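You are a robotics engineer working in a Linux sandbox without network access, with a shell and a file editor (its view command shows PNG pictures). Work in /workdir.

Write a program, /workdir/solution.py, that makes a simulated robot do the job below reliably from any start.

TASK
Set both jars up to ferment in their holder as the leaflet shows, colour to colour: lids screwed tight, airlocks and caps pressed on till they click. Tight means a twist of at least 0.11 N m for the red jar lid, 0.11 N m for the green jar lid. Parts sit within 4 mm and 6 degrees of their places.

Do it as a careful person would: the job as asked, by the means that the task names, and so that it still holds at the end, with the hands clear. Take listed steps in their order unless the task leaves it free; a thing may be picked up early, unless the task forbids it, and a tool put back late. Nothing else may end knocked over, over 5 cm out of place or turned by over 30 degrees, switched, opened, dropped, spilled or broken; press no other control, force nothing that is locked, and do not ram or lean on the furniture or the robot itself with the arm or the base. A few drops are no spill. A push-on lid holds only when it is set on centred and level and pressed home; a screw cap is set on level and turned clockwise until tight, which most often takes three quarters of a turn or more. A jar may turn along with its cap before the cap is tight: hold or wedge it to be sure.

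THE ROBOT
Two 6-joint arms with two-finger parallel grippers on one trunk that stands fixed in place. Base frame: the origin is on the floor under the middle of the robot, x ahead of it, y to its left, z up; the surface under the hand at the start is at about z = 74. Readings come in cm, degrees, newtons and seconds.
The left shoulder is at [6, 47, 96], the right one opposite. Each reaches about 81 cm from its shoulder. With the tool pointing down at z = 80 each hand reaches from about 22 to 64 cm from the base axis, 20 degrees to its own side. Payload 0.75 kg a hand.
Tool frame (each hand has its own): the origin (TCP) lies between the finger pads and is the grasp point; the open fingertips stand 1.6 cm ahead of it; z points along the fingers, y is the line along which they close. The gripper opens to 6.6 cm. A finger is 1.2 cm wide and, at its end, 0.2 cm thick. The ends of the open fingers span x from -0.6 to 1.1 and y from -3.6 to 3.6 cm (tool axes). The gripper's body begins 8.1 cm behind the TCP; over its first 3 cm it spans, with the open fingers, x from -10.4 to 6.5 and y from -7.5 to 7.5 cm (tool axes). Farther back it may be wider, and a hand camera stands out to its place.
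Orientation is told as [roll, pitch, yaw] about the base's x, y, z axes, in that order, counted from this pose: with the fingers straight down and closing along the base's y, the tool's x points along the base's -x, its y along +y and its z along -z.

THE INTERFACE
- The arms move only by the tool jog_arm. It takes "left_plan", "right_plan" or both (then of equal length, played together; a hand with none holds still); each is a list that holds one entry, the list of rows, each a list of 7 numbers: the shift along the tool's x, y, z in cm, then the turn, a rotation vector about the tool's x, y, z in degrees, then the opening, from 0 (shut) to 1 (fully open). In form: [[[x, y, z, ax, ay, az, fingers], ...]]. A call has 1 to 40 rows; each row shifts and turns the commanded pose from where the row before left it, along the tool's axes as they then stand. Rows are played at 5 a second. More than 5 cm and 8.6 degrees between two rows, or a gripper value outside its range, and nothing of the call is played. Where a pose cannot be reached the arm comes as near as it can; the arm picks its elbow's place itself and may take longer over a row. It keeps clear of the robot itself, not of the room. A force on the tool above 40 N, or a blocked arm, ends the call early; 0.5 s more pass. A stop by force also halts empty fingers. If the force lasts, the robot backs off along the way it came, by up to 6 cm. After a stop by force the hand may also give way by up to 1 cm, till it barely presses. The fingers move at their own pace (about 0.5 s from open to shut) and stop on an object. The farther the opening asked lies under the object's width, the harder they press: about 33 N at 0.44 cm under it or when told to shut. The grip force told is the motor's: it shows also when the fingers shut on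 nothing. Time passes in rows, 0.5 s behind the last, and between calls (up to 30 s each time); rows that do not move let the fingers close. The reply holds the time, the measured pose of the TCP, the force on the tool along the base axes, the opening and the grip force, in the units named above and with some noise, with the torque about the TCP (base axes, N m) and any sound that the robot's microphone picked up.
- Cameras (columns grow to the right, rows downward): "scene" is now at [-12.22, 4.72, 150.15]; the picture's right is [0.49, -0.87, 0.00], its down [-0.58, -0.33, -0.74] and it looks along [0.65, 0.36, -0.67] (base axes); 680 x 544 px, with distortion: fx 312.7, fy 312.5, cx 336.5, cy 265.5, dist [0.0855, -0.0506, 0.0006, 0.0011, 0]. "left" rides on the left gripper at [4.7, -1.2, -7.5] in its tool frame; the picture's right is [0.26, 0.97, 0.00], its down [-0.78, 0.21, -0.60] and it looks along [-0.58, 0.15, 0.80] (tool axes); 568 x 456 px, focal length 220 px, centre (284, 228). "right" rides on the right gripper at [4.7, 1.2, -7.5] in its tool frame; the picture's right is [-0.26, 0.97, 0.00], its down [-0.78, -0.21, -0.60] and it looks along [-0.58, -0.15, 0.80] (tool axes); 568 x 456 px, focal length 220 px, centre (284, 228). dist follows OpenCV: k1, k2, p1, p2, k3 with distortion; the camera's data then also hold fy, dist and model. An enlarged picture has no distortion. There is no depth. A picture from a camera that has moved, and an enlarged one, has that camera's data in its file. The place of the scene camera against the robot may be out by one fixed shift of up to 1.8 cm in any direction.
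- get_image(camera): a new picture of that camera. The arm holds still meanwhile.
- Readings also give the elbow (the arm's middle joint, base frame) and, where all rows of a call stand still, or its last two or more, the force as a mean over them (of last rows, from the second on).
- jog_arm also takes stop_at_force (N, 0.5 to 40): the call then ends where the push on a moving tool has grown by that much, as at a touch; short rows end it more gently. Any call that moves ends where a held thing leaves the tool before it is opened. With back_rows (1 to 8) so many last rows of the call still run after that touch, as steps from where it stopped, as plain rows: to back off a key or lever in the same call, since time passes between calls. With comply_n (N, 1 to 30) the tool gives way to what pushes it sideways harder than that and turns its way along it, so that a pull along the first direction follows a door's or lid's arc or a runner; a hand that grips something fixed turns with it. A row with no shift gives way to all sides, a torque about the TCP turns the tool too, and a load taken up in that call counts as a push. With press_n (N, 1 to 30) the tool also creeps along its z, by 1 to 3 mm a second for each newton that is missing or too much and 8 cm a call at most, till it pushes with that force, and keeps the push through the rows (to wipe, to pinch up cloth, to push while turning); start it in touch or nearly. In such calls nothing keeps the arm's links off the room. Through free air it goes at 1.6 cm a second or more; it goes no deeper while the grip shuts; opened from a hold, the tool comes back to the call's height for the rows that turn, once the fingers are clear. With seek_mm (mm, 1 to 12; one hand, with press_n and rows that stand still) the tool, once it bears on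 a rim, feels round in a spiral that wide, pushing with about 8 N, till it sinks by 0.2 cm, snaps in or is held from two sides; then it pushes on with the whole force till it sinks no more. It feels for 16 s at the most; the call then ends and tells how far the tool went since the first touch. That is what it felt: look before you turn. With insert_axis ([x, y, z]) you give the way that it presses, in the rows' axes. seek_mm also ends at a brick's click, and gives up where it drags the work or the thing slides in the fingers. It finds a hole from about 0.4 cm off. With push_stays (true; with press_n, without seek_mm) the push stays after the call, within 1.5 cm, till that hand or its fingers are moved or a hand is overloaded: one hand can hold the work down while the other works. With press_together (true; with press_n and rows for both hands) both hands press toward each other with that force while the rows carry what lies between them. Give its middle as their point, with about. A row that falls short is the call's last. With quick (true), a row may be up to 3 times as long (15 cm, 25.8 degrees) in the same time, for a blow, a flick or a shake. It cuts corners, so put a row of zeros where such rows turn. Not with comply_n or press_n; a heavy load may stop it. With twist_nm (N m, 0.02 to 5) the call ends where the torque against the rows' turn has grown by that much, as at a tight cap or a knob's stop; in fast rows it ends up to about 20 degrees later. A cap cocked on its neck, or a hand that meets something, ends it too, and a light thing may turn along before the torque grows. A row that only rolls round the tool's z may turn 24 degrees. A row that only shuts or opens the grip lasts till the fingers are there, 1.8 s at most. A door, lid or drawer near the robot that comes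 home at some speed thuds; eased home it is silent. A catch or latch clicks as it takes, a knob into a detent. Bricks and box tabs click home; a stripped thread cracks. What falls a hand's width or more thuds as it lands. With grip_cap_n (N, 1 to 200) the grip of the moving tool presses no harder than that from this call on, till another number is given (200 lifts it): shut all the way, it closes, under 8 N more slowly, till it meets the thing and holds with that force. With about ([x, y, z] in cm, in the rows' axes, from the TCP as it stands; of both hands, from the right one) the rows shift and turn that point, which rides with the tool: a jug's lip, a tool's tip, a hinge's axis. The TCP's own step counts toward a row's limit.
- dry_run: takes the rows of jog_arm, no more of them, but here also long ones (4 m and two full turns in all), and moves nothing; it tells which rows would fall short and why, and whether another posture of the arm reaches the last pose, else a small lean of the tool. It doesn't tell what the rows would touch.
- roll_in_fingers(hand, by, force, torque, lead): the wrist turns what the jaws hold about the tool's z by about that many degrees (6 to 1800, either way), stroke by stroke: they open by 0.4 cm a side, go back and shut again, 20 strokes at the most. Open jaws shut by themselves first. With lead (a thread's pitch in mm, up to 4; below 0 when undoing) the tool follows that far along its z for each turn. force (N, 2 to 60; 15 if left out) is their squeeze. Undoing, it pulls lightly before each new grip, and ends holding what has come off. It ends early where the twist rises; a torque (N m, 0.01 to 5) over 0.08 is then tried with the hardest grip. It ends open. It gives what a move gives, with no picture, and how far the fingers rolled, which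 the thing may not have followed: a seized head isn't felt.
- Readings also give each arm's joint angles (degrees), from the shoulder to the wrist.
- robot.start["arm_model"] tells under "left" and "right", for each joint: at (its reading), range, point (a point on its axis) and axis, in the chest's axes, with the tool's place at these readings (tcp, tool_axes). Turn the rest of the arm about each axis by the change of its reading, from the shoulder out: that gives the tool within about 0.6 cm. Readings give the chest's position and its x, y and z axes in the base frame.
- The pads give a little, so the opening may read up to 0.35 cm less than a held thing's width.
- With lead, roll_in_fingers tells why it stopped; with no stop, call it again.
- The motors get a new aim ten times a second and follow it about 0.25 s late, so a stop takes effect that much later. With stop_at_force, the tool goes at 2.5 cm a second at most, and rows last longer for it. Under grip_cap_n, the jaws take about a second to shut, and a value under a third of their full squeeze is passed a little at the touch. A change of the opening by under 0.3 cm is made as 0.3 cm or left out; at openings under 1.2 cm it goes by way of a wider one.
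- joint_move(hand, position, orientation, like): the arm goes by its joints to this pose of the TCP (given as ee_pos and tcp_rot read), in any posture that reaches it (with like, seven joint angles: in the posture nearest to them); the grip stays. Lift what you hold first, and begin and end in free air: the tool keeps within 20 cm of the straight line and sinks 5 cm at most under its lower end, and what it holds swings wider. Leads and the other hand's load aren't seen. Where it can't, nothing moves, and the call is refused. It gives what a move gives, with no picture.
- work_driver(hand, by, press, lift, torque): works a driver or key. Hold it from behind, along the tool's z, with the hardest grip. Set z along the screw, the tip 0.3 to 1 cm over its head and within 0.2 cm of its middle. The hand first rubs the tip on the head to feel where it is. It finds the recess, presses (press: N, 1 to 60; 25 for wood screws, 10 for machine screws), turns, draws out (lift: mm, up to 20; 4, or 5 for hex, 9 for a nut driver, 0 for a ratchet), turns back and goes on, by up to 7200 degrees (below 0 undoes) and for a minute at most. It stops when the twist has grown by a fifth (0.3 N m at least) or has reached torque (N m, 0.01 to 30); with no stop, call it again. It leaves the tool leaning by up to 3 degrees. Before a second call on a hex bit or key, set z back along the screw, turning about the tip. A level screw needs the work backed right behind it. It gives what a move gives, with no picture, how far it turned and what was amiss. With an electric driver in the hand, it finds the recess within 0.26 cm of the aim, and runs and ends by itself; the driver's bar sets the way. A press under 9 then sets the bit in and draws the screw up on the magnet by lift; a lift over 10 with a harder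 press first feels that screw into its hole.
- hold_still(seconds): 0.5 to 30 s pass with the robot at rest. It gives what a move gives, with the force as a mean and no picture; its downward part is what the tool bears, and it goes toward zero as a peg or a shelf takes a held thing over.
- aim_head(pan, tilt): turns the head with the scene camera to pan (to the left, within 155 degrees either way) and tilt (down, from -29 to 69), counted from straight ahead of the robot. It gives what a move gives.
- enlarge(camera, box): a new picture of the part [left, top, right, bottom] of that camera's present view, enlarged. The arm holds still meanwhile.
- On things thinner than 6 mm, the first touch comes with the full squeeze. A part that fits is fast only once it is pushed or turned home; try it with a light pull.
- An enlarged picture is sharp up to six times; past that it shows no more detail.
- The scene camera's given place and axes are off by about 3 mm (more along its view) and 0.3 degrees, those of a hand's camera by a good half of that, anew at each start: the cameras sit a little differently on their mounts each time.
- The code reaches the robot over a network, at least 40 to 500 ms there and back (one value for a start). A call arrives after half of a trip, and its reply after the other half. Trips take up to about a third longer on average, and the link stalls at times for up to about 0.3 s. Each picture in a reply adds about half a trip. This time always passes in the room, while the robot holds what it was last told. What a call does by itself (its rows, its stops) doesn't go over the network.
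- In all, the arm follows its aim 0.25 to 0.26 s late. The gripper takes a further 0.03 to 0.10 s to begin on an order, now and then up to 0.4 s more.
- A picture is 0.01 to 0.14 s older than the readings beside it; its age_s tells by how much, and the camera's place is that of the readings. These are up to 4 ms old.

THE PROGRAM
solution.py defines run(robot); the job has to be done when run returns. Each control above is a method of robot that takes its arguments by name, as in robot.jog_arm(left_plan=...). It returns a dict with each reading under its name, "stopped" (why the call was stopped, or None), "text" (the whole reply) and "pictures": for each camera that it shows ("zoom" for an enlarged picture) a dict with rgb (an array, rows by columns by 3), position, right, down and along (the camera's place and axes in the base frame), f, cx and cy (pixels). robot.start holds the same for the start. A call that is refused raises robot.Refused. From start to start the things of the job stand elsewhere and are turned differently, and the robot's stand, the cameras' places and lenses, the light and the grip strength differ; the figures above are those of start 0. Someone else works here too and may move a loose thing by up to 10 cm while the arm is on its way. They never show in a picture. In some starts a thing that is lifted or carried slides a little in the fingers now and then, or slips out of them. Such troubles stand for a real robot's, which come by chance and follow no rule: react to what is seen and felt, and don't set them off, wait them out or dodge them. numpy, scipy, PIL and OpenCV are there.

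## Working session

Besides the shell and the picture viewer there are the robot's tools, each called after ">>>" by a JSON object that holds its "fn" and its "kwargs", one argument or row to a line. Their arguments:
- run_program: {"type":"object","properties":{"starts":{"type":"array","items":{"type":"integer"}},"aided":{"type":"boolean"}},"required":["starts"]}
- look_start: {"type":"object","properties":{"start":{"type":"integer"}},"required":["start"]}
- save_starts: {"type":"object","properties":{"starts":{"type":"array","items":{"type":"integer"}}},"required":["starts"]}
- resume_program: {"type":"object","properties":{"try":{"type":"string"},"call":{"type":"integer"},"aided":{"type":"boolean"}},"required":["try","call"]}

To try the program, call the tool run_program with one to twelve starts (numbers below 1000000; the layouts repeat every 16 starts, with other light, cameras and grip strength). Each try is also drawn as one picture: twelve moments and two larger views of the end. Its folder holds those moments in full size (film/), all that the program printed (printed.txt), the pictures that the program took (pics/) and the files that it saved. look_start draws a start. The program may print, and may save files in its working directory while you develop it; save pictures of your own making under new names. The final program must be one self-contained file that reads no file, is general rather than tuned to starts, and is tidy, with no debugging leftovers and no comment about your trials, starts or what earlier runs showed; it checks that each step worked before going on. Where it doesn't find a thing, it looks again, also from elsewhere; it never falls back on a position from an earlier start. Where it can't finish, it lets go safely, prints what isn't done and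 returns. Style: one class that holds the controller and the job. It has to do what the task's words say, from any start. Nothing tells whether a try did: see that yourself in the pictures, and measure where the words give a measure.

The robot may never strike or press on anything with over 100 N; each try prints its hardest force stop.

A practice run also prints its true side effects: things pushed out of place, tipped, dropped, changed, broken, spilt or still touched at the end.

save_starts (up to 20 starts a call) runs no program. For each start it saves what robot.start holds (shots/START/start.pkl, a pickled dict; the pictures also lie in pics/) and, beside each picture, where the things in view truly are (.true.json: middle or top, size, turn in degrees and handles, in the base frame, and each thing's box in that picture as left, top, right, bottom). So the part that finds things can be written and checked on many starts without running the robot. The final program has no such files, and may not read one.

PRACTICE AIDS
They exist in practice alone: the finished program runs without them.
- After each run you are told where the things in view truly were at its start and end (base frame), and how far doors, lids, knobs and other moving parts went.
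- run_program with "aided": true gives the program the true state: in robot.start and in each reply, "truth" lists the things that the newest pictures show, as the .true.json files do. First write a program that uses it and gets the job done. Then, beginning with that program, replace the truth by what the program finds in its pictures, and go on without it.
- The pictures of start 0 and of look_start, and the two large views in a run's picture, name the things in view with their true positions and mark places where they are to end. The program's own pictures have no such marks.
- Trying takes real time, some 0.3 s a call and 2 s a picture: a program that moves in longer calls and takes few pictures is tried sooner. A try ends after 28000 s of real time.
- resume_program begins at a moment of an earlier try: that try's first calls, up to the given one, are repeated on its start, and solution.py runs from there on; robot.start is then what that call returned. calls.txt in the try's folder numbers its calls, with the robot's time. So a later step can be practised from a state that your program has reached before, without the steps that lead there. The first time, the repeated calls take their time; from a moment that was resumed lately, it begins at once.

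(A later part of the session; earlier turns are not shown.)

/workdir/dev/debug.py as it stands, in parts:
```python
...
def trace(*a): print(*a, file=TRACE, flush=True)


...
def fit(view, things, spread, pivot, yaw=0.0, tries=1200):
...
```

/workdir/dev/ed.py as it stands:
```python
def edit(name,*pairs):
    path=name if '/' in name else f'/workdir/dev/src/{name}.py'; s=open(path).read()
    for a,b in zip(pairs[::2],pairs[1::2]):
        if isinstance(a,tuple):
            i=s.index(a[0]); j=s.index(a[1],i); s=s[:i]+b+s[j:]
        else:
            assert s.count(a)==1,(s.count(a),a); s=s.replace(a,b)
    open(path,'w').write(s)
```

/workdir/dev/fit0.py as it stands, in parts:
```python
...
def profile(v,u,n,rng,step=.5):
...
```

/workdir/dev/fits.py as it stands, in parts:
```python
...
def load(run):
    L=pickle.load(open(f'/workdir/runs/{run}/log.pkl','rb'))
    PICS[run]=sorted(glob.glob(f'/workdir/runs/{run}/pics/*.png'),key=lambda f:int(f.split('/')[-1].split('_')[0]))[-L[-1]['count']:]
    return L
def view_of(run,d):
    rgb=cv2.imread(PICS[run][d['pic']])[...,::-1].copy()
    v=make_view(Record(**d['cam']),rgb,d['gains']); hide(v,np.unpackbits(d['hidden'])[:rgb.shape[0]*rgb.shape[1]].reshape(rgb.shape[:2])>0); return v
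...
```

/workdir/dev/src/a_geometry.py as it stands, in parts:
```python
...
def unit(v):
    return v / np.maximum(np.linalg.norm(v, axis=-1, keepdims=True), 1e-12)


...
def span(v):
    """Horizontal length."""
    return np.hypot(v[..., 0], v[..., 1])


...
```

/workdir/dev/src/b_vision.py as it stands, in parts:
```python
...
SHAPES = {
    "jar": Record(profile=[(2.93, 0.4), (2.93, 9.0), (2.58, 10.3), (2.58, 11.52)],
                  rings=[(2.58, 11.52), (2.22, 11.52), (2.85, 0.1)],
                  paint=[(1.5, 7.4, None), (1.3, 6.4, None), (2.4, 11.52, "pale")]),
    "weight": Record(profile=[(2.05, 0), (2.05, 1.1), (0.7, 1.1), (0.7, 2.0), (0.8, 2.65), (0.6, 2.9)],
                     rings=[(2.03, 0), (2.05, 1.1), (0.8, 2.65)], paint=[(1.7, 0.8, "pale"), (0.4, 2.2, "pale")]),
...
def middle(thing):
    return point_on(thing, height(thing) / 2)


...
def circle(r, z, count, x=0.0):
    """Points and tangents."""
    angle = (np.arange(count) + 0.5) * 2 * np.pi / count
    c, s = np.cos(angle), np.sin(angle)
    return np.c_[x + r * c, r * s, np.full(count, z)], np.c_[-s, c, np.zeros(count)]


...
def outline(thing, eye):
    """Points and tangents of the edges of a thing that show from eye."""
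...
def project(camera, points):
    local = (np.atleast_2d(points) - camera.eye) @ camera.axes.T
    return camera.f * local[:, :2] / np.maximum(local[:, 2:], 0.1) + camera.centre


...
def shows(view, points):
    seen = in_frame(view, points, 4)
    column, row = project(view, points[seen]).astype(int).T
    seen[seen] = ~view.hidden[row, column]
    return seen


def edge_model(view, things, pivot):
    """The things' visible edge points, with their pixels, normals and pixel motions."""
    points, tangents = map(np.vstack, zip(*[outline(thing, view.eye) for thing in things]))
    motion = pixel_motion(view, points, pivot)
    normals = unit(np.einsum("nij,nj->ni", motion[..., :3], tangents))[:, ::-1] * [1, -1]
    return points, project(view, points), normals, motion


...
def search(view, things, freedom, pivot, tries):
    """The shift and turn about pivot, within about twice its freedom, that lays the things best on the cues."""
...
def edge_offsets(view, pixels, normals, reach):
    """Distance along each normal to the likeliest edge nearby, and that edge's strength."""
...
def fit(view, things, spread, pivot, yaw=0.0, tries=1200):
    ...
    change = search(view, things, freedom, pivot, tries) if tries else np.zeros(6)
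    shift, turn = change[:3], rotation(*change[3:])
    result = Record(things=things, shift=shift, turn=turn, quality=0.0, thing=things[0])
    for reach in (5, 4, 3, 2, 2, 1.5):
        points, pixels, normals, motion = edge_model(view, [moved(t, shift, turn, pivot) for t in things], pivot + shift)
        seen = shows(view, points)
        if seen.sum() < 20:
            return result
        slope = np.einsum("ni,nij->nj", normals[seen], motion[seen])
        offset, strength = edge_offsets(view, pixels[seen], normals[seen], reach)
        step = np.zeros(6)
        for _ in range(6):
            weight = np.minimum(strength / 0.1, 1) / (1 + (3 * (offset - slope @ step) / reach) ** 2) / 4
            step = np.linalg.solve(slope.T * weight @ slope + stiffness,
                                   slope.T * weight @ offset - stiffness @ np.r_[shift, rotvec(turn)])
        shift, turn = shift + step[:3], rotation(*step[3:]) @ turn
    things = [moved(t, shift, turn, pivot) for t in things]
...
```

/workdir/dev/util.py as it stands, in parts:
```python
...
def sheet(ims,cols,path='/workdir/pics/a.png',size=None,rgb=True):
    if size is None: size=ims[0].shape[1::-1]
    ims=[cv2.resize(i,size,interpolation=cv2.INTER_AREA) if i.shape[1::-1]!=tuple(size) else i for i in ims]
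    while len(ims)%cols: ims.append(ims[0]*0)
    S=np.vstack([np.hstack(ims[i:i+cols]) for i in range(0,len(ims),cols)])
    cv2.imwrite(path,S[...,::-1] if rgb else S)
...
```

>>> {"fn": "run_program", "kwargs": {
  "starts": [0],
  "aided": true
}}

```text
start 0: the program ran to its end; ended at 1097 s after 537 calls; force stops 0; side effects: ferment lock1 is still touched; picture: runs/030_start0/film.png
truly, at the start (base frame, cm): jar holder middle [44.5, 27.3, 75.5], turned -4.0 degrees; beet jar middle [51.8, 39.1, 79.7], turned -13.0 degrees; glass weight middle [32.9, 43.2, 75.4], turned 143.0 degrees; airlock float middle [38.7, 13.2, 75.6], turned 77.0 degrees; bean jar middle [56.4, 54.3, 79.7], turned 40.0 degrees; glass weight middle [40.5, 46.8, 75.4], turned 112.0 degrees; airlock float middle [49.3, 4.3, 75.6], turned -167.0 degrees; red jar lid middle [51.3, 11.2, 75.4], turned -27.0 degrees; red airlock middle [42.4, -5.7, 75.6], turned -78.0 degrees; red airlock cap middle [28.0, 31.7, 74.6], turned 139.0 degrees; green jar lid middle [46.5, 55.3, 75.4], turned 165.0 degrees; green airlock middle [26.2, 18.7, 75.6], turned 67.0 degrees; green airlock cap middle [30.4, 5.5, 74.6], turned 119.0 degrees; drying block middle [40.1, 2.3, 75.0], turned -71.0 degrees; square slider middle [41.0, 66.5, 75.5], turned -96.0 degrees; hub nut middle [31.5, 68.0, 74.8], turned 0.0 degrees
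truly, at the end (base frame, cm): jar holder middle [44.6, 27.5, 75.5], turned -4.0 degrees; beet jar middle [39.1, 27.9, 80.5], turned -8.0 degrees; glass weight middle [39.0, 27.9, 84.4], turned 85.0 degrees; airlock float middle [38.7, 13.2, 75.6], turned 77.0 degrees; bean jar middle [50.0, 27.1, 80.5], turned 54.0 degrees; glass weight middle [50.1, 27.1, 84.4], turned 92.0 degrees; airlock float middle [49.3, 4.3, 75.6], turned -167.0 degrees; red jar lid middle [39.1, 27.9, 86.5], turned -150.0 degrees; red airlock middle [42.4, -5.7, 75.6], turned -78.0 degrees; red airlock cap middle [28.0, 31.7, 74.6], turned 139.0 degrees; green jar lid middle [50.0, 27.1, 86.5], turned -34.0 degrees; green airlock middle [27.5, 51.8, 108.3], turned -148.0 degrees; green airlock cap middle [30.4, 5.5, 74.6], turned 119.0 degrees; hub nut middle [31.5, 68.0, 74.8], turned 0.0 degrees; square slider middle [41.0, 66.5, 75.5], turned -96.0 degrees; lock peg middle [31.5, 76.0, 76.1], turned -90.0 degrees
Trouble: the green airlock does not go in
Traceback (most recent call last):
  File "solution.py", line 1474, in run
    job.run()
    ~~~~~~~^^
  File "solution.py", line 1384, in run
    self.recover()
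    ~~~~~~~~~~~~^^
  File "solution.py", line 1454, in outer
    return inner(self, *a, **k)
  File "solution.py", line 1366, in recover
    raise ValueError("held")
ValueError: held
```

```bash
cd /workdir && cat > dev/tr.py <<'E'
# usage: tr.py RUN [lo hi] [all]  -> condensed trace (only last of a row of creep/sink lines)
import sys,re
a=sys.argv; lo,hi=(int(a[2]),int(a[3])) if len(a)>3 else (0,10**6)
L=[l.rstrip() for l in open(f'/workdir/runs/{a[1]}/trace.txt')]
n=0
for l,nx in zip(L,L[1:]+['']):
    m=re.match(r'\s*\[(\d+)\]',l); n=int(m[1]) if m else n
    if not lo<=n<=hi: continue
    if 'all' not in a and any(k in l and k in nx for k in('  creep','  sink')): continue
    print(re.sub(r'\s+',' ',l).replace('[ ','[').replace(' ]',']').replace('turn [-0. 0. 0.]','').replace('x1 ',' ')[:190])
E
python3 dev/tr.py 030_start0 28 400
```

```text
 [30] fit jarx3 q0.89 shift [0.08 0.04 0.02] turn [-0.2 0.4 -0.2]
 [33] fit holderx11 q0.87 shift [0.08 0.15 0.07] turn [-0.2 0.1 -0.]
 [36] fit holderx6 q0.90 shift [0. 0.04 0.08] turn [-0.1 0.2 0.]
 errors [0.36 0.08 0.39 0.03 0.21 0.34 -1.12 -0.01 0.22 -0.22 0.05 -0. -0.08 -0.06 -0.] gains [1.09 1.15 1.23] bias [-0.08 -0.1 0.13 -0.06 -0.2 0.14 -0.16 -0.06 0.22 -0.02 0.02 0.04]
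[36] t96 cpu9 install jar green
 [36] tilt 25 cost 0.3
[36] t96 cpu10 pick jar
 [40] fit jar q0.75 shift [0.05 -0. -0.01] 
 [42] grasp error [-0. 0. 0.01] force [-4.2, -0.9, 1.5]
 [43] width 5.83
[45] t127 cpu11 line_up green
 [49] fit jar q0.71 shift [-0.02 0.08 -0.03] turn [0.5 0.3 0.]
 [49] fit holder q0.72 shift [0.01 0.02 0.02] turn [-0. 0. -0.1]
 [49] miss [-0.11 0.2 -2.38] radial -0.18 lean 0.4
 [56] creep [-0.07 -0. -0.43]
 [58] fit jar q0.70 shift [-0.09 0. 0.02] turn [-0.1 0.2 0.]
 [58] fit holder q0.72 shift [-0. 0. -0.01] turn [-0. -0. -0.]
 [58] close miss [0.09 -0.03 -0.39]
 [70] sink [-0.01 -0.04 2.22] behind 0.00 [-0.5, 1.4, 2.5]
[75] t174 cpu11 confirm green jar
 [77] fit jar q0.68 shift [0.09 0.02 0.04] turn [0.2 0.8 0.]
 [77] fit holder q0.73 shift [0.1 -0. 0.02] turn [0.1 -0.2 0.]
[77] t176 cpu11 install jar red
 [77] tilt 25 cost 1.0
[77] t176 cpu12 pick jar
 [81] fit jar q0.77 shift [0.05 0.04 -0.05] turn [-0. 0. -0.]
 [83] grasp error [0.3 -0.02 0.22] force [-1.1, -0.7, 1.2]
 [84] width 5.81
[86] t202 cpu13 line_up red
 [90] fit jar q0.78 shift [-0.03 0.14 0.06] turn [0.5 -0.1 -0.]
 [90] fit holder q0.76 shift [0.15 0. 0.03] turn [0. -0. 0.]
 [90] miss [-0.15 0.17 -2.59] radial -0.22 lean 0.3
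 [97] creep [-0.02 0.01 -0.54]
 [99] fit jar q0.77 shift [-0.01 0.01 0.] turn [0.1 0. -0.]
 [99] fit holder q0.76 shift [-0.01 0.02 -0.01] 
 [99] close miss [0.01 -0.02 -0.5]
 [113] sink [0.11 -0.01 2.15] behind 0.10 [-0.1, 1.1, -1.2]
[118] t254 cpu13 confirm red jar
 [120] fit jar q0.76 shift [0.13 -0.3 -0.09] turn [-0.7 0.5 0.]
 [120] fit holder q0.71 shift [0. -0.05 0.01] turn [0.3 0.3 -0.]
[120] t255 cpu13 install weight green
 [120] tilt 25 cost 0.8
[120] t255 cpu15 pick weight
 [124] fit weight q0.83 shift [-0.06 -0.06 0.09] turn [-0. -0. -0.]
 [126] grasp error [0.2 -0.01 0.09] force [-2.5, -0.2, 2.6]
 [127] width 1.39
[129] t286 cpu15 line_up green
 [133] fit weight q0.73 shift [-0.03 0.04 0.11] turn [0.1 -1.8 -0.]
 [133] fit jar q0.66 shift [0.23 -0.06 -0.05] turn [0.1 0.6 0.]
 [133] miss [0.12 -0.02 -2.17] radial 0.12 lean 1.6
 [137] fit weight q0.74 shift [-0.02 0.01 0.03] turn [-0.1 -0.6 0.]
 [137] fit jar q0.72 shift [-0. 0.01 -0.02] turn [0.1 0.8 0.]
 [137] miss [-0.07 0.06 -2.04] radial -0.09 lean 0.4
 [143] creep [-0.04 -0. -0.44]
 [145] fit weight q0.73 shift [-0.06 0.01 0.09] turn [-0. -0.7 -0.]
 [145] fit jar q0.58 shift [0. -0. 0.] turn [0. 0. 0.]
 [145] close miss [0.03 -0.02 -0.47]
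 [164] sink [-0.16 0.05 3.03] behind 0.29 [1.4, -0.5, 8.2]
[169] t350 cpu16 confirm green weight
 [171] fit weight q0.75 shift [0.13 -0.07 0.18] turn [0.1 -0.3 -0.]
 [171] fit jar q0.77 shift [0.04 -0.01 0.06] turn [0.2 0.9 0.]
[171] t352 cpu16 install weight red
 [171] tilt 25 cost 1.3
[171] t352 cpu17 pick weight
 [175] fit weight q0.83 shift [-0.04 -0.04 0.07] turn [0. 0. 0.]
 [177] grasp error [-0.06 -0.01 -0.] force [0.2, 0.0, 2.5]
 [178] width 1.42
[181] t385 cpu18 line_up red
 [185] fit weight q0.74 shift [-0.04 0.01 0.11] turn [0. -0.7 -0.]
 [185] fit jar q0.71 shift [0.15 -0.23 -0.05] turn [0.1 0.3 0.]
 [185] miss [0.14 -0.01 -2.07] radial 0.13 lean 0.5
 [189] fit weight q0.75 shift [-0.01 0.01 0.03] turn [-1.1 -1. 0.]
 [189] fit jar q0.71 shift [0.01 0.04 -0.01] turn [0.1 0.4 -0.]
 [189] miss [-0.13 0.32 -2.12] radial -0.28 lean 1.4
 [195] creep [-0.07 -0.01 -0.41]
 [197] fit weight q0.75 shift [-0.02 0.02 0.04] turn [-0.2 -0.4 0.]
 [197] fit jar q0.65 shift [0. 0.01 0.] turn [0. 0. -0.]
 [197] close miss [-0.03 -0.04 -0.42]
 [213] sink [-0.13 0.02 2.95] behind 0.26 [-1.6, 0.4, 7.8]
[218] t444 cpu19 confirm red weight
 [220] fit weight q0.75 shift [0.03 -0.07 0.16] turn [-0.2 0.2 0.]
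 [220] fit jar q0.81 shift [-0.02 0.04 0.07] turn [0.7 0.9 0.]
[220] t445 cpu19 install lid green
 [220] tilt 25 cost 2.6
[220] t445 cpu20 pick lid
 [224] fit lid q0.79 shift [0.03 0.01 -0.01] 
 [226] grasp error [0.04 -0.03 -0.03] force [-3.7, 0.4, 2.7]
 [227] width 5.76
[229] t474 cpu20 line_up green
 [233] fit lid q0.81 shift [-0.09 0.05 -0.] turn [1. 0.8 0.]
 [233] fit jar q0.53 shift [0.01 -0.03 0.02] turn [0. 0.5 0.]
 [233] miss [-0.13 0.13 -2.8] radial -0.18 lean 1.4
 [242] creep [-0.05 -0.03 -0.39]
 [244] fit lid q0.79 shift [-0.01 0. 0.01] turn [-0. 0. -0.]
 [244] fit jar q0.28 shift [-0.02 -0.03 0.] 
 [244] close miss [-0.02 -0.06 -0.37]
 [251] sink [0. -0.01 0.64] behind 0.02 [-0.5, 1.0, 3.0]
[251] t508 cpu21 screw green
 [252] turned 50 depth 0.74 [-0.08, -0.14, 0.1] [-2.5, -2.0, 5.7] 5.74
 [257] turned 150 depth 0.80 [-0.1, -0.04, 0.07] [-3.3, -2.5, 5.7] 5.78
 [262] turned 250 depth 0.88 [-0.1, -0.25, 0.05] [-2.9, -1.9, 5.1] 5.64
 [267] turned 350 depth 1.09 [-0.12, -0.09, 0.07] [-3.1, -2.5, 6.8] 5.74
 [272] turned 450 depth 1.20 [-0.16, 0.01, 0.11] [-3.3, -1.0, 6.1] 5.78
 [277] turned 550 depth 1.25 [-0.19, 0.13, 0.38] [-3.1, -4.6, 15.6] 5.62
 [282] turned 650 depth 1.59 [-0.19, -0.29, 0.41] [-0.9, -5.5, 12.5] 5.59
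 [287] turned 750 depth 1.57 [-0.08, -0.37, 0.43] [-0.3, -4.7, 12.0] 5.62
 [292] turned 850 depth 1.48 [-0.04, -0.43, 0.46] [-1.5, -4.2, 13.6] 5.64
[297] t637 cpu21 confirm green lid
 [299] fit lid q0.87 shift [-0.25 0.17 -0.] turn [0.7 0.6 -0.]
 [299] fit jar q0.41 shift [-0.3 0.23 0.01] turn [-0.1 -0.1 0.]
[299] t638 cpu22 install lid red
 [299] tilt 25 cost 2.4
[299] t638 cpu22 pick lid
 [303] fit lid q0.82 shift [0.02 0.02 -0.01] turn [0. 0. -0.]
 [305] grasp error [0.05 0.03 -0.01] force [-3.9, 3.8, 1.4]
 [306] width 5.81
[308] t667 cpu23 line_up red
 [312] fit lid q0.83 shift [-0.01 0.01 -0.03] turn [0.6 0.4 0.]
 [312] fit jar q0.56 shift [-0.06 0.09 -0.01] turn [-0. 0.4 -0.]
 [312] miss [-0.13 0.15 -2.61] radial -0.19 lean 1.1
 [321] creep [0.01 -0.02 -0.41]
 [323] fit lid q0.79 shift [-0.01 0.01 0.01] turn [-0. -0. 0.]
 [323] fit jar q0.31 shift [0.07 0.06 0.] turn [0. -0. -0.]
 [323] close miss [0.04 -0.03 -0.39]
 [328] sink [-0.16 0.16 0.] behind 0.26 [2.3, 1.1, 11.2]
[329] t700 cpu23 line_up red
 [333] fit lid q0.80 shift [0. -0. -0.] turn [1.2 1.2 0.]
 [333] fit jar q0.56 shift [-0.02 -0.02 -0.01] turn [0.1 0.4 -0.]
 [333] miss [-0.12 0.2 -2.71] radial -0.20 lean 2.1
 [337] fit lid q0.82 shift [-0. 0. 0.] turn [0. 0.1 -0.]
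 [337] fit jar q0.57 shift [0.02 0.03 0.02] turn [0.2 0.2 0.]
 [337] miss [-0.09 0.22 -2.7] radial -0.20 lean 0.3
 [345] creep [-0.03 0.01 -0.44]
 [347] fit lid q0.79 shift [-0.01 -0. -0.] turn [-0.1 0.1 0.]
 [347] fit jar q0.38 shift [0.03 0.03 -0.] turn [0. 0. -0.]
 [347] close miss [0. -0.01 -0.4]
 [352] sink [-0.11 0.07 0.01] behind 0.28 [0.3, 0.1, 10.8]
[353] t738 cpu24 line_up red
 [357] fit lid q0.79 shift [-0. 0. 0.] turn [1. 0.6 0.]
 [357] fit jar q0.56 shift [0.01 -0.01 0.01] turn [0.1 0.3 -0.]
 [357] miss [-0.12 0.19 -2.74] radial -0.20 lean 1.6
 [361] fit lid q0.78 shift [0. 0. -0.] turn [0.1 -0.1 0.]
 [361] fit jar q0.56 shift [-0.01 -0. 0.] turn [0.2 0.2 0.]
 [361] miss [-0.15 0.26 -2.73] radial -0.26 lean 0.2
 [369] creep [-0.02 0.05 -0.48]
 [371] fit lid q0.79 shift [0. -0.01 -0.] turn [-0.2 0. -0.]
 [371] fit jar q0.30 shift [-0.04 -0.03 -0.] turn [0. 0. 0.]
 [371] close miss [0.01 0.05 -0.44]
 [376] sink [-0.11 0.06 -0.02] behind 0.26 [0.7, 0.7, 7.4]
[377] t776 cpu25 line_up red
 [381] fit lid q0.78 shift [-0. 0.01 -0.] turn [0.9 0.6 0.]
 [381] fit jar q0.57 shift [-0.01 0. 0.] turn [0.2 0.3 0.]
 [381] miss [-0.15 0.28 -2.7] radial -0.27 lean 1.2
 [389] creep [0.06 -0.04 -0.39]
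 [391] fit lid q0.78 shift [-0.01 0. 0.01] turn [-0.1 -0. 0.]
 [391] fit jar q0.42 shift [0.03 0.03 -0.] turn [0. 0. 0.]
 [391] close miss [0.08 -0.06 -0.37]
 [398] sink [0.03 -0.05 0.65] behind 0.00 [-0.3, 0.8, 4.5]
[398] t808 cpu25 screw red
 [399] turned 50 depth 0.77 [-0.12, 0.16, 0.14] [-5.0, -2.1, 9.4] 5.78
```

```bash
cd /workdir && python3 dev/tr.py 030_start0 399 600 | cut -c1-150 | head -75; cat > dev/bias.py <<'E'
# usage: bias.py RUN... -> true miss minus believed miss during creep/sink (radial, tangential, z), per line_up
import sys,re,pickle,numpy as np
np.set_printoptions(precision=2,suppress=True,linewidth=200)
H={'jar':11.52,'weight':2.9,'lid':2.88,'airlock':6.8,'float':3.18,'cap':1.3}
def name(k,c): return {'jar':{'red':'beet jar','green':'bean jar'}[c],'weight':'glass weight','lid':c+' jar lid','airlock':c+' airlock','float':'airlock float','cap':c+' airlock cap'}[k]
BASE={'weight':'jar','lid':'jar','airlock':'lid','float':'airlock','cap':'airlock'}
ALL={}
for run in sys.argv[1:]:
    L=pickle.load(open(f'/workdir/runs/{run}/log.pkl','rb')); C={d['n']:d['reply'] for d in L if d['type']=='call'}
    G=[]
    for l in open(f'/workdir/runs/{run}/trace.txt'):
        m=re.match(r'\s*\[(\d+)\](.*)',l)
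        if not m: continue
        n,s=int(m[1]),m[2]
        if ' install ' in s: k,c=s.split()[-2:]
        if ' line_up ' in s: G.append((n,k,c,[],[]))
        if '  creep' in s or '  sink' in s:
            miss=np.array(re.search(r'\[(.*?)\]',s)[1].split(),float); T=C[n].get('truth',[]); tcp=np.array(C[n]['left_ee_pos'])
            P=sorted([t for t in T if t['name']==name(k,c)],key=lambda t:np.linalg.norm(t['centre']-tcp))
            B=[t for t in T if t['name']==('jar holder' if k=='jar' else name(BASE[k],c))]
            if not P or not B: continue
            b=np.array(B[0]['centre'])
            if k=='jar': y=np.radians(B[0]['yaw']); b=b+np.array([np.cos(y),np.sin(y),0])*5.5*(1 if c=='green' else -1)+[0,0,1.5]
            else: b[2]+=H[BASE[k]]/2
            e=b-(np.array(P[0]['centre'])-[0,0,H[k]/2])-miss; u=np.r_[b[:2]-[6,47],0]; u/=np.linalg.norm(u)
            G[-1][3+('sink' in s)].append([e@u,e@np.cross([0,0,1],u),e[2],P[0]['tilt'],B[0]['tilt']])
    for n,k,c,a,b in G:
        if a or b:
            print(run,n,k,c,'creep',np.mean(a[-6:],0) if a else '','sink',np.mean(b[:5],0) if b else '')
            ALL.setdefault(k,[]).append(np.mean(a[-4:]+b[:3],0)[:3])
for k,v in ALL.items(): print(k,len(v),'mean',np.mean(v,0),'sd',np.std(v,0))
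E
python3 dev/bias.py 030_start0
```

```text
 [399] turned 50 depth 0.77 [-0.12, 0.16, 0.14] [-5.0, -2.1, 9.4] 5.78
 [404] turned 150 depth 0.95 [-0.26, -0.01, 0.12] [-4.9, -3.8, 5.4] 5.64
 [409] turned 250 depth 1.03 [-0.2, -0.01, 0.13] [-5.1, -2.7, 7.8] 5.76
 [414] turned 350 depth 1.14 [-0.01, 0.13, 0.13] [-5.6, -2.4, 8.7] 5.74
 [419] turned 450 depth 1.13 [-0.15, 0.33, 0.15] [-4.5, -3.4, 7.8] 5.64
 [424] turned 550 depth 1.54 [-0.21, -0.14, 0.43] [-3.6, -3.6, 12.9] 5.62
 [429] turned 650 depth 1.59 [-0.27, -0.27, 0.5] [-4.8, -5.9, 13.0] 5.62
 [434] turned 750 depth 1.57 [-0.17, -0.2, 0.53] [-4.8, -5.0, 14.3] 5.62
 [439] turned 850 depth 1.58 [-0.27, -0.36, 0.53] [-4.6, -3.8, 14.5] 5.62
[444] t936 cpu26 confirm red lid
 [446] fit lid q0.76 shift [-0.08 0.42 -0.04] turn [0.4 0.1 -0.]
 [446] fit jar q0.33 shift [0.01 0.07 -0.03] turn [0.1 0.3 0.]
[446] t938 cpu26 install airlock green
 [446] tilt 65 cost 4.6
[446] t938 cpu27 pick airlock
 [450] fit airlock q0.85 shift [-0.09 -0.04 -0.1] turn [-0. 0. -0.2]
 [452] grasp error [0.19 -0.17 0.14] force [1.6, -1.8, 7.6]
 [453] width 3.17
[456] t970 cpu27 line_up green
 [460] fit airlock q0.80 shift [-0.02 0.09 -0.01] turn [-1.3 -0.9 0.]
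 [460] fit lid q0.74 shift [-0.17 0.23 -0.09] turn [0.1 0.1 -0.]
 [460] miss [-0.35 0.44 -1.16] radial -0.50 lean 1.5
 [464] creep [-0.04 0.02 -0.42]
 [466] fit airlock q0.79 shift [0. 0. 0.] turn [-0.2 -0.4 -0.]
 [466] fit lid q0.75 shift [-0. -0.01 0.02] turn [0. 0. -0.]
 [466] close miss [-0.05 0.01 -0.38]
 [470] sink [-0.09 0.02 -0.15] behind 0.29 [-0.6, 0.4, 4.4]
[471] t993 cpu28 line_up green
 [475] fit airlock q0.73 shift [0. -0. 0.] turn [0.1 -0.1 0.]
 [475] fit lid q0.79 shift [0.03 0.01 -0.] turn [0. 0.1 -0.]
 [475] miss [-0.1 0.23 -1.06] radial -0.19 lean 0.5
 [477] creep [-0.02 0.02 -0.5]
 [479] fit airlock q0.76 shift [0. -0.01 -0.] turn [0. 0.1 0.]
 [479] fit lid q0.78 shift [-0.05 -0.03 0.] 
 [479] close miss [-0.02 -0.01 -0.46]
 [484] sink [-0.08 0.01 -0.14] behind 0.37 [-1.4, 0.5, 6.1]
[485] t1015 cpu28 line_up green
 [489] fit airlock q0.75 shift [0. 0. 0.] turn [-0. -0.1 0.]
 [489] fit lid q0.79 shift [0.04 0.01 0.02] turn [0.1 0.1 -0.]
 [489] miss [-0.01 0.24 -1.09] radial -0.11 lean 0.2
 [491] creep [-0.03 -0.01 -0.38]
 [493] fit airlock q0.75 shift [0. -0. -0.] turn [0.1 0.1 0.]
 [493] fit lid q0.77 shift [-0. 0. -0.01] 
 [493] close miss [-0.01 -0.01 -0.35]
 [497] sink [-0.08 0.01 -0.13] behind 0.29 [-0.9, 0.2, 3.7]
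[498] t1035 cpu29 line_up green
 [502] fit airlock q0.75 shift [-0. 0.01 0.] turn [0. -0.1 0.]
 [502] fit lid q0.80 shift [0.03 -0.04 -0.01] turn [0.1 0.1 -0.]
 [502] miss [-0.09 0.26 -1.03] radial -0.19 lean 0.2
 [504] creep [-0.05 0.01 -0.47]
 [506] fit airlock q0.75 shift [-0.01 -0. -0.] turn [0. 0.1 0.]
 [506] fit lid q0.77 shift [-0.01 -0. 0.] 
 [506] close miss [-0.02 0. -0.44]
 [511] sink [-0.08 0.01 -0.16] behind 0.35 [-0.2, 0.6, 5.8]
[512] t1057 cpu29 line_up green
 [516] fit airlock q0.82 shift [-0. 0. -0.] turn [0.5 0.4 0.]
 [516] fit lid q0.78 shift [0.01 0.03 -0.] turn [0. 0.1 -0.]
 [516] miss [-0. 0.23 -0.95] radial -0.10 lean 1.0
 [519] creep [-0.08 0.02 -0.44]
 [521] fit airlock q0.77 shift [0. -0.01 0.] turn [-0.5 -0.3 -0.]
 [521] fit lid q0.80 shift [-0.01 -0.01 0.] turn [0. 0. 0.]
 [521] close miss [-0.06 0.05 -0.38]
 [523] fit airlock q0.74 shift [0. -0. 0.] turn [-0.1 -0.2 -0.]
 [523] fit lid q0.76 shift [0. -0. 0.] turn [0. 0. 0.]
 [523] close miss [-0.03 0.05 -0.33]
 [527] sink [-0.04 0.05 -0.15] behind 0.33 [-1.2, 0.1, 4.2]
[528] t1081 cpu30 recover
[528] t1081 cpu30 survey
030_start0 45 jar green creep [ 0.04  0.04 -0.02  0.    0.  ] sink [-0.09 -0.06 -0.02  0.    0.  ]
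030_start0 86 jar red creep [-0.03  0.07  0.02  1.    0.  ] sink [-0.04  0.09  0.03  1.    0.  ]
030_start0 129 weight green creep [-0.06 -0.03  0.13  2.    0.  ] sink [-0.11 -0.02  0.2   2.    0.  ]
030_start0 181 weight red creep [-0.05  0.02  0.14  0.    0.  ] sink [-0.07 -0.01  0.17  0.    0.  ]
030_start0 229 lid green creep [-0.01  0.06 -0.05  1.    0.  ] sink [-0.04  0.03 -0.05  1.    0.  ]
030_start0 308 lid red creep [-0.12  0.   -0.02  0.    0.  ] sink [-0.13  0.01  0.03  0.2   0.  ]
030_start0 329 lid red creep [-0.09 -0.01 -0.02  0.    0.  ] sink [-0.12 -0.01 -0.02  0.2   0.  ]
030_start0 353 lid red creep [-0.08  0.02 -0.03  1.    0.  ] sink [-0.09 -0.01 -0.05  0.8   0.  ]
030_start0 377 lid red creep [-0.02  0.08 -0.07  0.83  0.  ] sink [-0.01  0.04 -0.05  0.8   0.  ]
030_start0 456 airlock green creep [ 0.2  -0.09  0.19  1.    0.  ] sink [ 0.27 -0.1   0.19  1.    0.  ]
030_start0 471 airlock green creep [ 0.15 -0.04  0.16  2.    0.  ] sink [ 0.17 -0.01  0.18  2.    0.  ]
030_start0 485 airlock green creep [ 0.13 -0.02  0.22  2.    0.  ] sink [ 0.17 -0.03  0.15  2.    0.  ]
030_start0 498 airlock green creep [ 0.07 -0.01  0.2   2.    0.  ] sink [ 0.16 -0.05  0.19  2.    0.  ]
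030_start0 512 airlock green creep [0.06 0.   0.19 2.   0.  ] sink [ 0.12 -0.    0.2   2.    0.  ]
jar 2 mean [-0.02  0.04  0.  ] sd [0.02 0.04 0.02]
weight 2 mean [-0.06 -0.01  0.16] sd [0.01 0.02 0.01]
lid 5 mean [-0.07  0.02 -0.04] sd [0.04 0.03 0.03]
airlock 5 mean [ 0.14 -0.03  0.18] sd [0.05 0.03 0.01]
```

```bash
cd /workdir/dev && python3 fits.py 030_start0 'n in (475,479,185,197,333,347)' 3
```

```text
(no output)
```

View /workdir/pics/a.png

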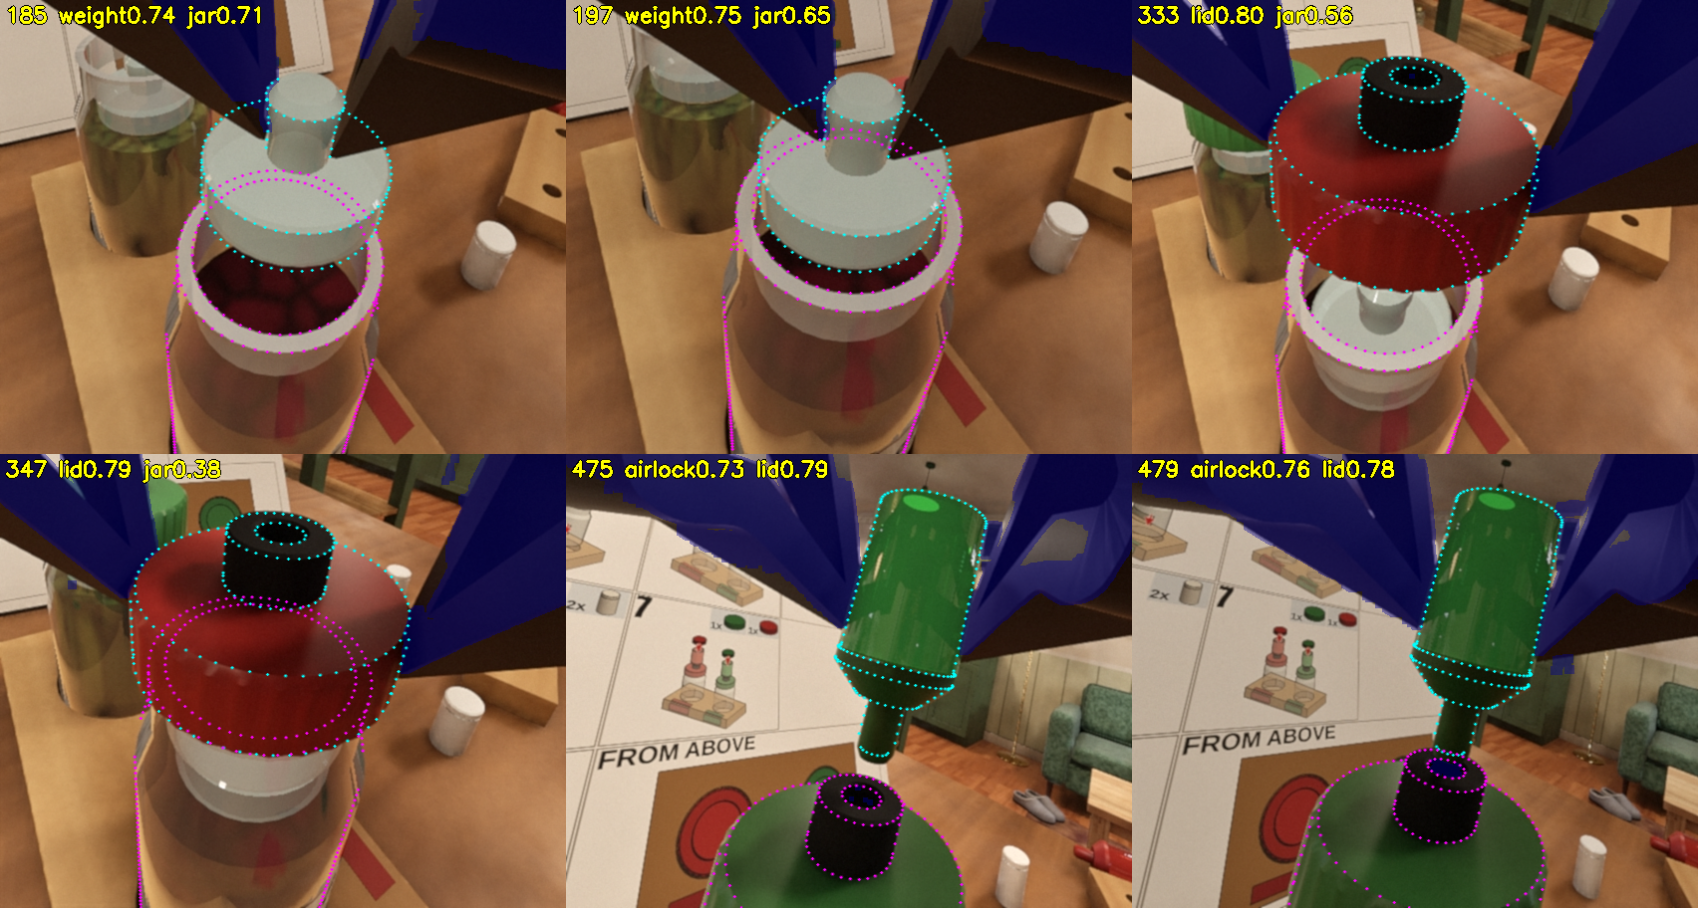

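```bash
cd /workdir/dev && cat > tmp.py <<'E'
from fits import *
run='030_start0'; L=[d for d in load(run) if d['type']=='fit']
ims=[]
for n,k in((460,'airlock'),(450,'airlock'),(133,'weight'),(124,'weight')):
    d=[d for d in L if d['n']==n and d['things'][0].kind==k][0]; v=view_of(run,d)
    u=project(v,outline(d['out'][0],v.eye)[0]); c=(u.min(0)+u.max(0))/2; h=np.ptp(u,axis=0).max()/2+12
    s=4; g=np.clip((v.rgb/255.)**.6*255,0,255).astype(np.uint8); im=cv2.resize(g,None,fx=s,fy=s,interpolation=cv2.INTER_CUBIC)
    for x in (u+.5)*s-.5: cv2.circle(im,tuple(int(round(a*16)) for a in x),26,(255,0,255),-1,cv2.LINE_AA,4)
    im=cv2.getRectSubPix(im,(int(2*h*s),int(2*h*s)),tuple(map(float,c*s)))
    ims.append(cv2.resize(im[::-1,::-1],(800,800),interpolation=cv2.INTER_AREA))
sheet(ims,2,size=(800,800))
E
python3 tmp.py
```

```text
(no output)
```

View /workdir/pics/a.png

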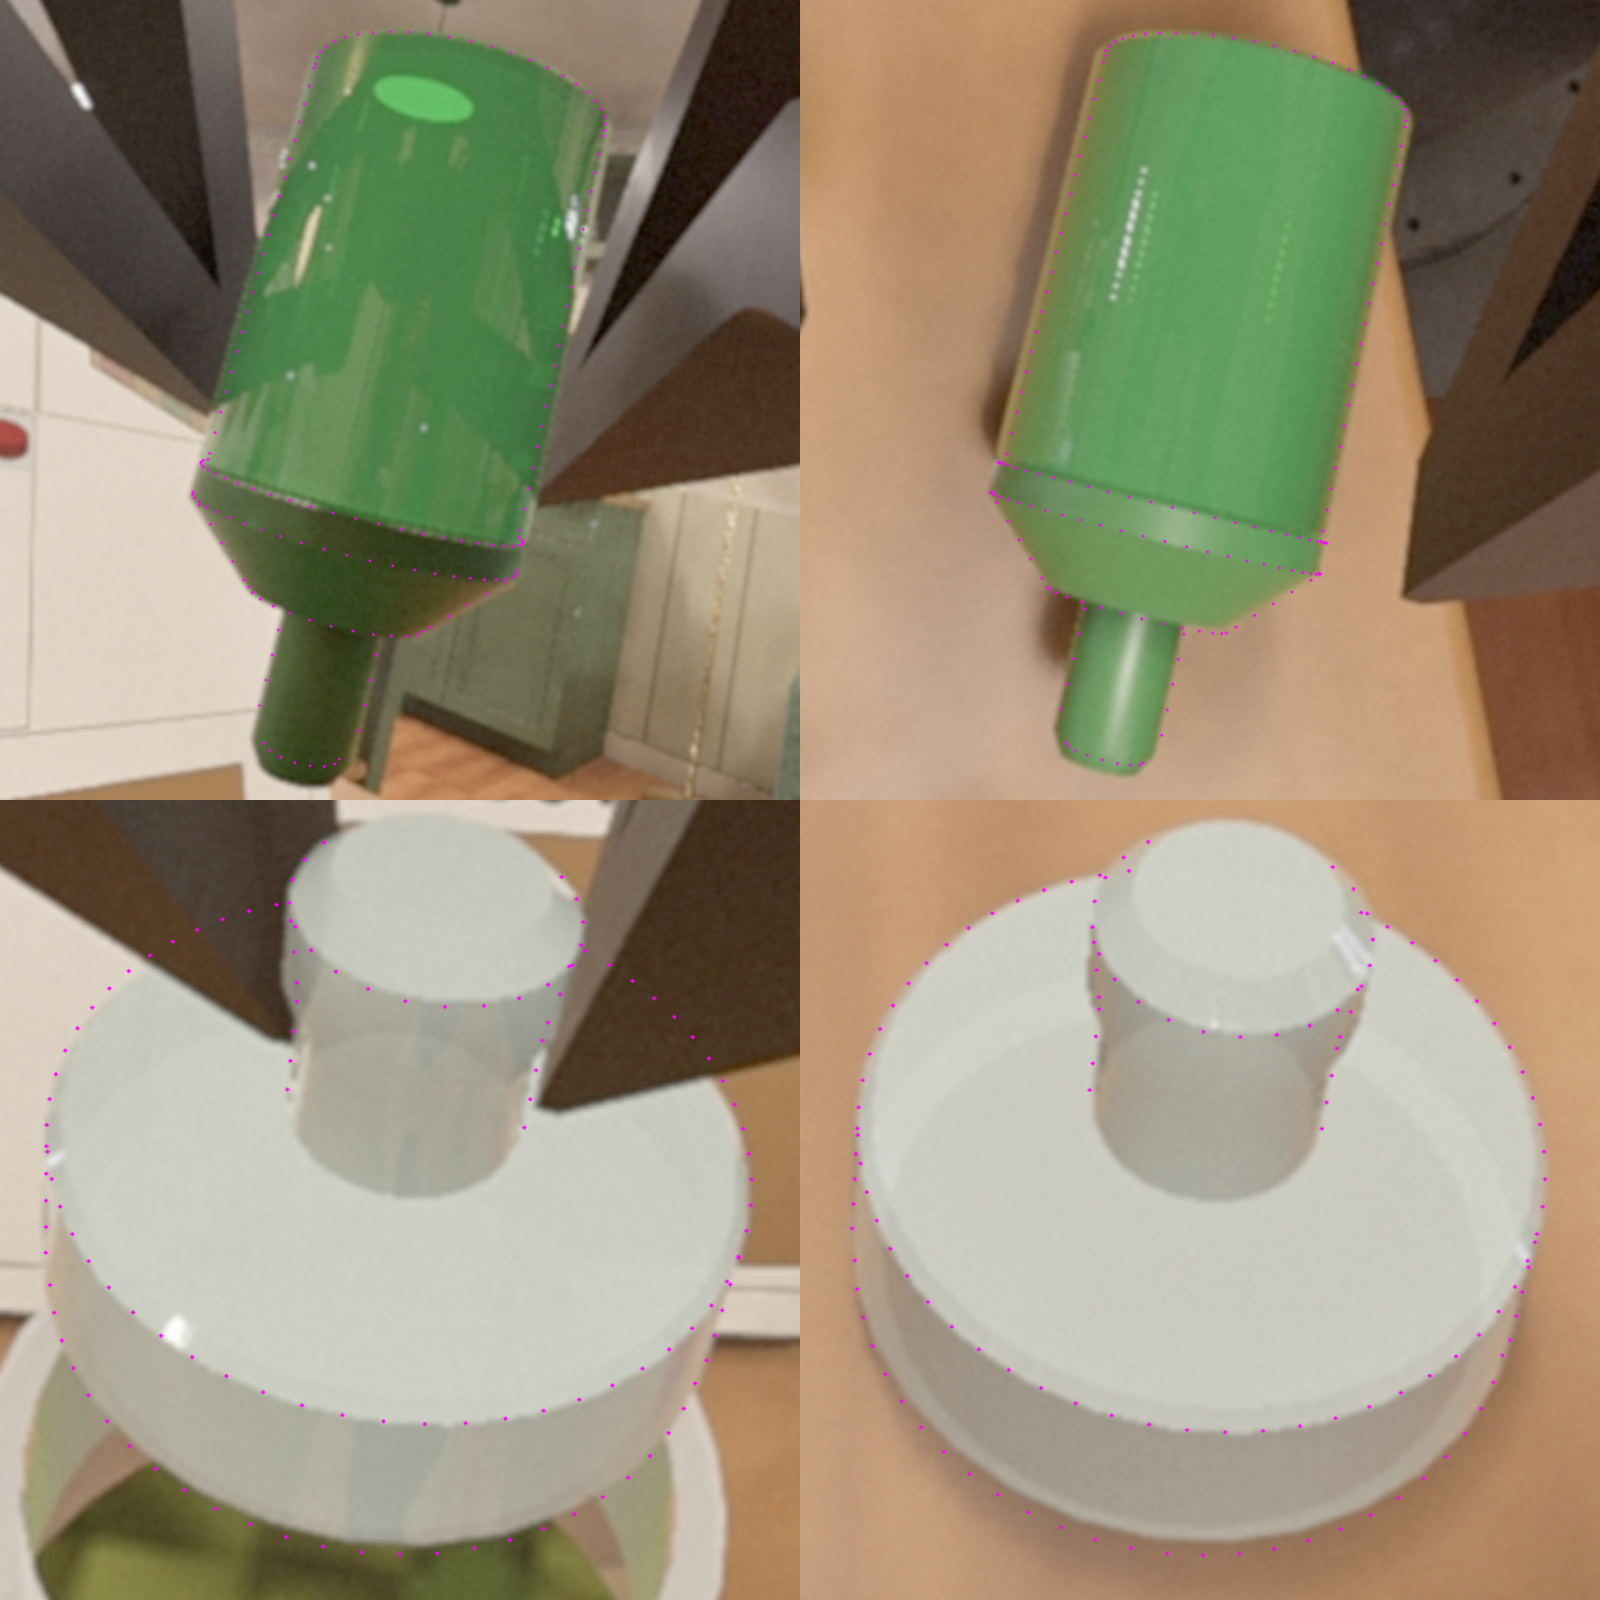

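```bash
cd /workdir/dev && cat > refine.py <<'E'
# usage: refine.py KIND RUN... -> per ring (dr,dz) and per silhouette dr that the logged pictures ask for (poses free)
from fits import *
kind=sys.argv[1]; S=SHAPES[kind]
D=[]
for run in sys.argv[2:]:
    F=[d for d in load(run) if d['type']=='fit' and len(d['things'])==1 and d['things'][0].kind==kind and d['quality']>.5]
    D+=[(view_of(run,d),d) for d in F[::len(F)//16+1]]
segs=[(a,b) for a,b in zip(S.profile,S.profile[1:]) if b[1]-a[1]>.6]
N=2*len(S.rings)+len(segs); H=np.eye(N)*40; g=np.zeros(N); cnt=np.zeros(N); Q=[]
for v,d in D:
    r=fit(v,d['out'],np.array([.3,.3,.3,2,2,2.]),middle(d['out'][0]),tries=300); t=r.thing; Q.append(r.quality)
    P,U,Nn,M=edge_model(v,[t],middle(t)); ok=shows(v,P); P,U,Nn,M=P[ok],U[ok],Nn[ok],M[ok]
    off,st=edge_offsets(v,U,Nn,3); J=np.einsum('ni,nij->nj',Nn,M); loc=(P-t.p)@t.R; rr=span(loc); out=unit(loc*[1,1,0])@t.R.T
    dr=(J[:,:3]*out).sum(1); dz=J[:,:3]@t.R[:,2]; A=np.zeros((len(P),N))
    for i in range(len(P)):
        k=[j for j,(a,b) in enumerate(S.rings) if abs(a-rr[i])<1e-4 and abs(b-loc[i,2])<1e-4]
        if k: A[i,2*k[0]:2*k[0]+2]=dr[i],dz[i]
        else: A[i,2*len(S.rings)+[j for j,(a,b) in enumerate(segs) if a[1]<=loc[i,2]<=b[1]][0]]=dr[i]
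    w=np.minimum(st/.1,1)/(1+(off/1.5)**2); cnt+=(A!=0).T@w
    K=np.linalg.inv(J.T*w@J+np.diag([1,1,1,.05,.05,.05])); B=A.T*w@J
    H+=A.T*w@A-B@K@B.T; g+=A.T*w@off-B@K@(J.T*w@off)
x=np.linalg.solve(H+np.eye(N)*len(D)*30,g)
print(kind,len(D),'pictures, quality %.3f'%np.mean(Q))
for j,(a,b) in enumerate(S.rings): print(' ring',(a,b),'-> %.3f %.3f'%(a+x[2*j],b+x[2*j+1]),'n %.0f'%(cnt[2*j]/len(D)))
for j,s in enumerate(segs): k=2*len(S.rings)+j; print(' side',s,'dr %.3f'%x[k],'n %.0f'%(cnt[k]/len(D)))
E
python3 - <<'E'
from ed import edit
edit('b_vision',('    "weight": Record(profile','    "lid": Record'),
'''    "weight": Record(profile=[(2.05, 0.15), (2.05, 1.1), (0.68, 1.1), (0.68, 2.0), (0.8, 2.2), (0.8, 2.7), (0.6, 2.9)],
                     rings=[(2.05, 0.15), (2.05, 1.1), (0.68, 1.11), (0.8, 2.7), (0.6, 2.9)],
                     paint=[(1.7, 0.8, "pale"), (0.4, 2.2, "pale")]),
''',('    "airlock": Record(profile','                      paint=[(0.2'),
'''    "airlock": Record(profile=[(0.36, 0), (0.48, 0.2), (0.48, 1.5), (0.9, 1.5), (1.65, 2.25), (1.65, 6.8)],
                      rings=[(0.36, 0.0), (0.9, 1.5), (1.65, 2.25), (1.65, 2.55), (1.65, 6.8)],
''')
E
for k in airlock weight lid jar; do python3 refine.py $k 030_start0; done; python3 - <<'E'
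import json,glob
for f in sorted(glob.glob('/workdir/shots/[0-3]/pics/*scene*.true.json')):
    T=json.load(open(f)); T=T if isinstance(T,list) else T.get('things',T)
    print({t['name']:t['size'] for t in T if any(k in t['name'] for k in('red','beet','weight','float'))})
E
```

```text
airlock 12 pictures, quality 0.789
 ring (0.36, 0.0) -> 0.380 -0.019 n 4
 ring (0.9, 1.5) -> 0.886 1.503 n 12
 ring (1.65, 2.25) -> 1.648 2.230 n 16
 ring (1.65, 2.55) -> 1.625 2.555 n 22
 ring (1.65, 6.8) -> 1.607 6.826 n 18
 side ((0.48, 0.2), (0.48, 1.5)) dr -0.008 n 9
 side ((0.9, 1.5), (1.65, 2.25)) dr -0.005 n 8
 side ((1.65, 2.25), (1.65, 6.8)) dr -0.018 n 15
weight 10 pictures, quality 0.830
 ring (2.05, 0.15) -> 2.055 0.143 n 27
 ring (2.05, 1.1) -> 2.059 1.086 n 42
 ring (0.68, 1.11) -> 0.669 1.165 n 6
 ring (0.8, 2.7) -> 0.808 2.678 n 17
 ring (0.6, 2.9) -> 0.608 2.888 n 10
 side ((2.05, 0.15), (2.05, 1.1)) dr 0.005 n 5
 side ((0.68, 1.1), (0.68, 2.0)) dr 0.003 n 5
lid 14 pictures, quality 0.786
 ring (2.91, 0.04) -> 2.925 0.043 n 12
 ring (2.83, 1.75) -> 2.815 1.735 n 36
 ring (1.09, 1.77) -> 1.083 1.781 n 14
 ring (1.09, 2.87) -> 1.098 2.867 n 23
 ring (0.51, 2.88) -> 0.508 2.883 n 11
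 side ((2.92, 0), (2.92, 1.6)) dr 0.005 n 8
 side ((1.09, 1.76), (1.09, 2.88)) dr -0.002 n 10
jar 12 pictures, quality 0.714
 ring (2.58, 11.52) -> 2.583 11.513 n 39
 ring (2.22, 11.52) -> 2.228 11.512 n 32
 ring (2.85, 0.1) -> 2.913 0.121 n 4
 side ((2.93, 0.4), (2.93, 9.0)) dr 0.030 n 48
 side ((2.93, 9.0), (2.58, 10.3)) dr -0.023 n 3
 side ((2.58, 10.3), (2.58, 11.52)) dr -0.006 n 7
{'beet jar': [5.9, 5.9, 11.5], 'glass weight': [4.1, 4.1, 2.9], 'airlock float': [2.0, 2.0, 3.2], 'red jar lid': [5.9, 5.9, 2.9], 'red airlock': [3.3, 3.3, 6.8], 'red airlock cap': [4.0, 4.0, 1.3]}
{'beet jar': [5.9, 5.9, 11.5], 'glass weight': [4.1, 4.1, 2.9], 'airlock float': [2.0, 2.0, 3.2], 'red jar lid': [5.9, 5.9, 2.9], 'red airlock': [3.3, 3.3, 6.8], 'red airlock cap': [4.0, 4.0, 1.3]}
{'beet jar': [5.9, 5.9, 11.5], 'glass weight': [4.1, 4.1, 2.9], 'airlock float': [2.0, 2.0, 3.2], 'red jar lid': [5.9, 5.9, 2.9], 'red airlock': [3.3, 3.3, 6.8], 'red airlock cap': [4.0, 4.0, 1.3]}
{'beet jar': [5.9, 5.9, 11.5], 'glass weight': [4.1, 4.1, 2.9], 'airlock float': [2.0, 2.0, 3.2], 'red jar lid': [5.9, 5.9, 2.9], 'red airlock': [3.3, 3.3, 6.8], 'red airlock cap': [4.0, 4.0, 1.3]}
```

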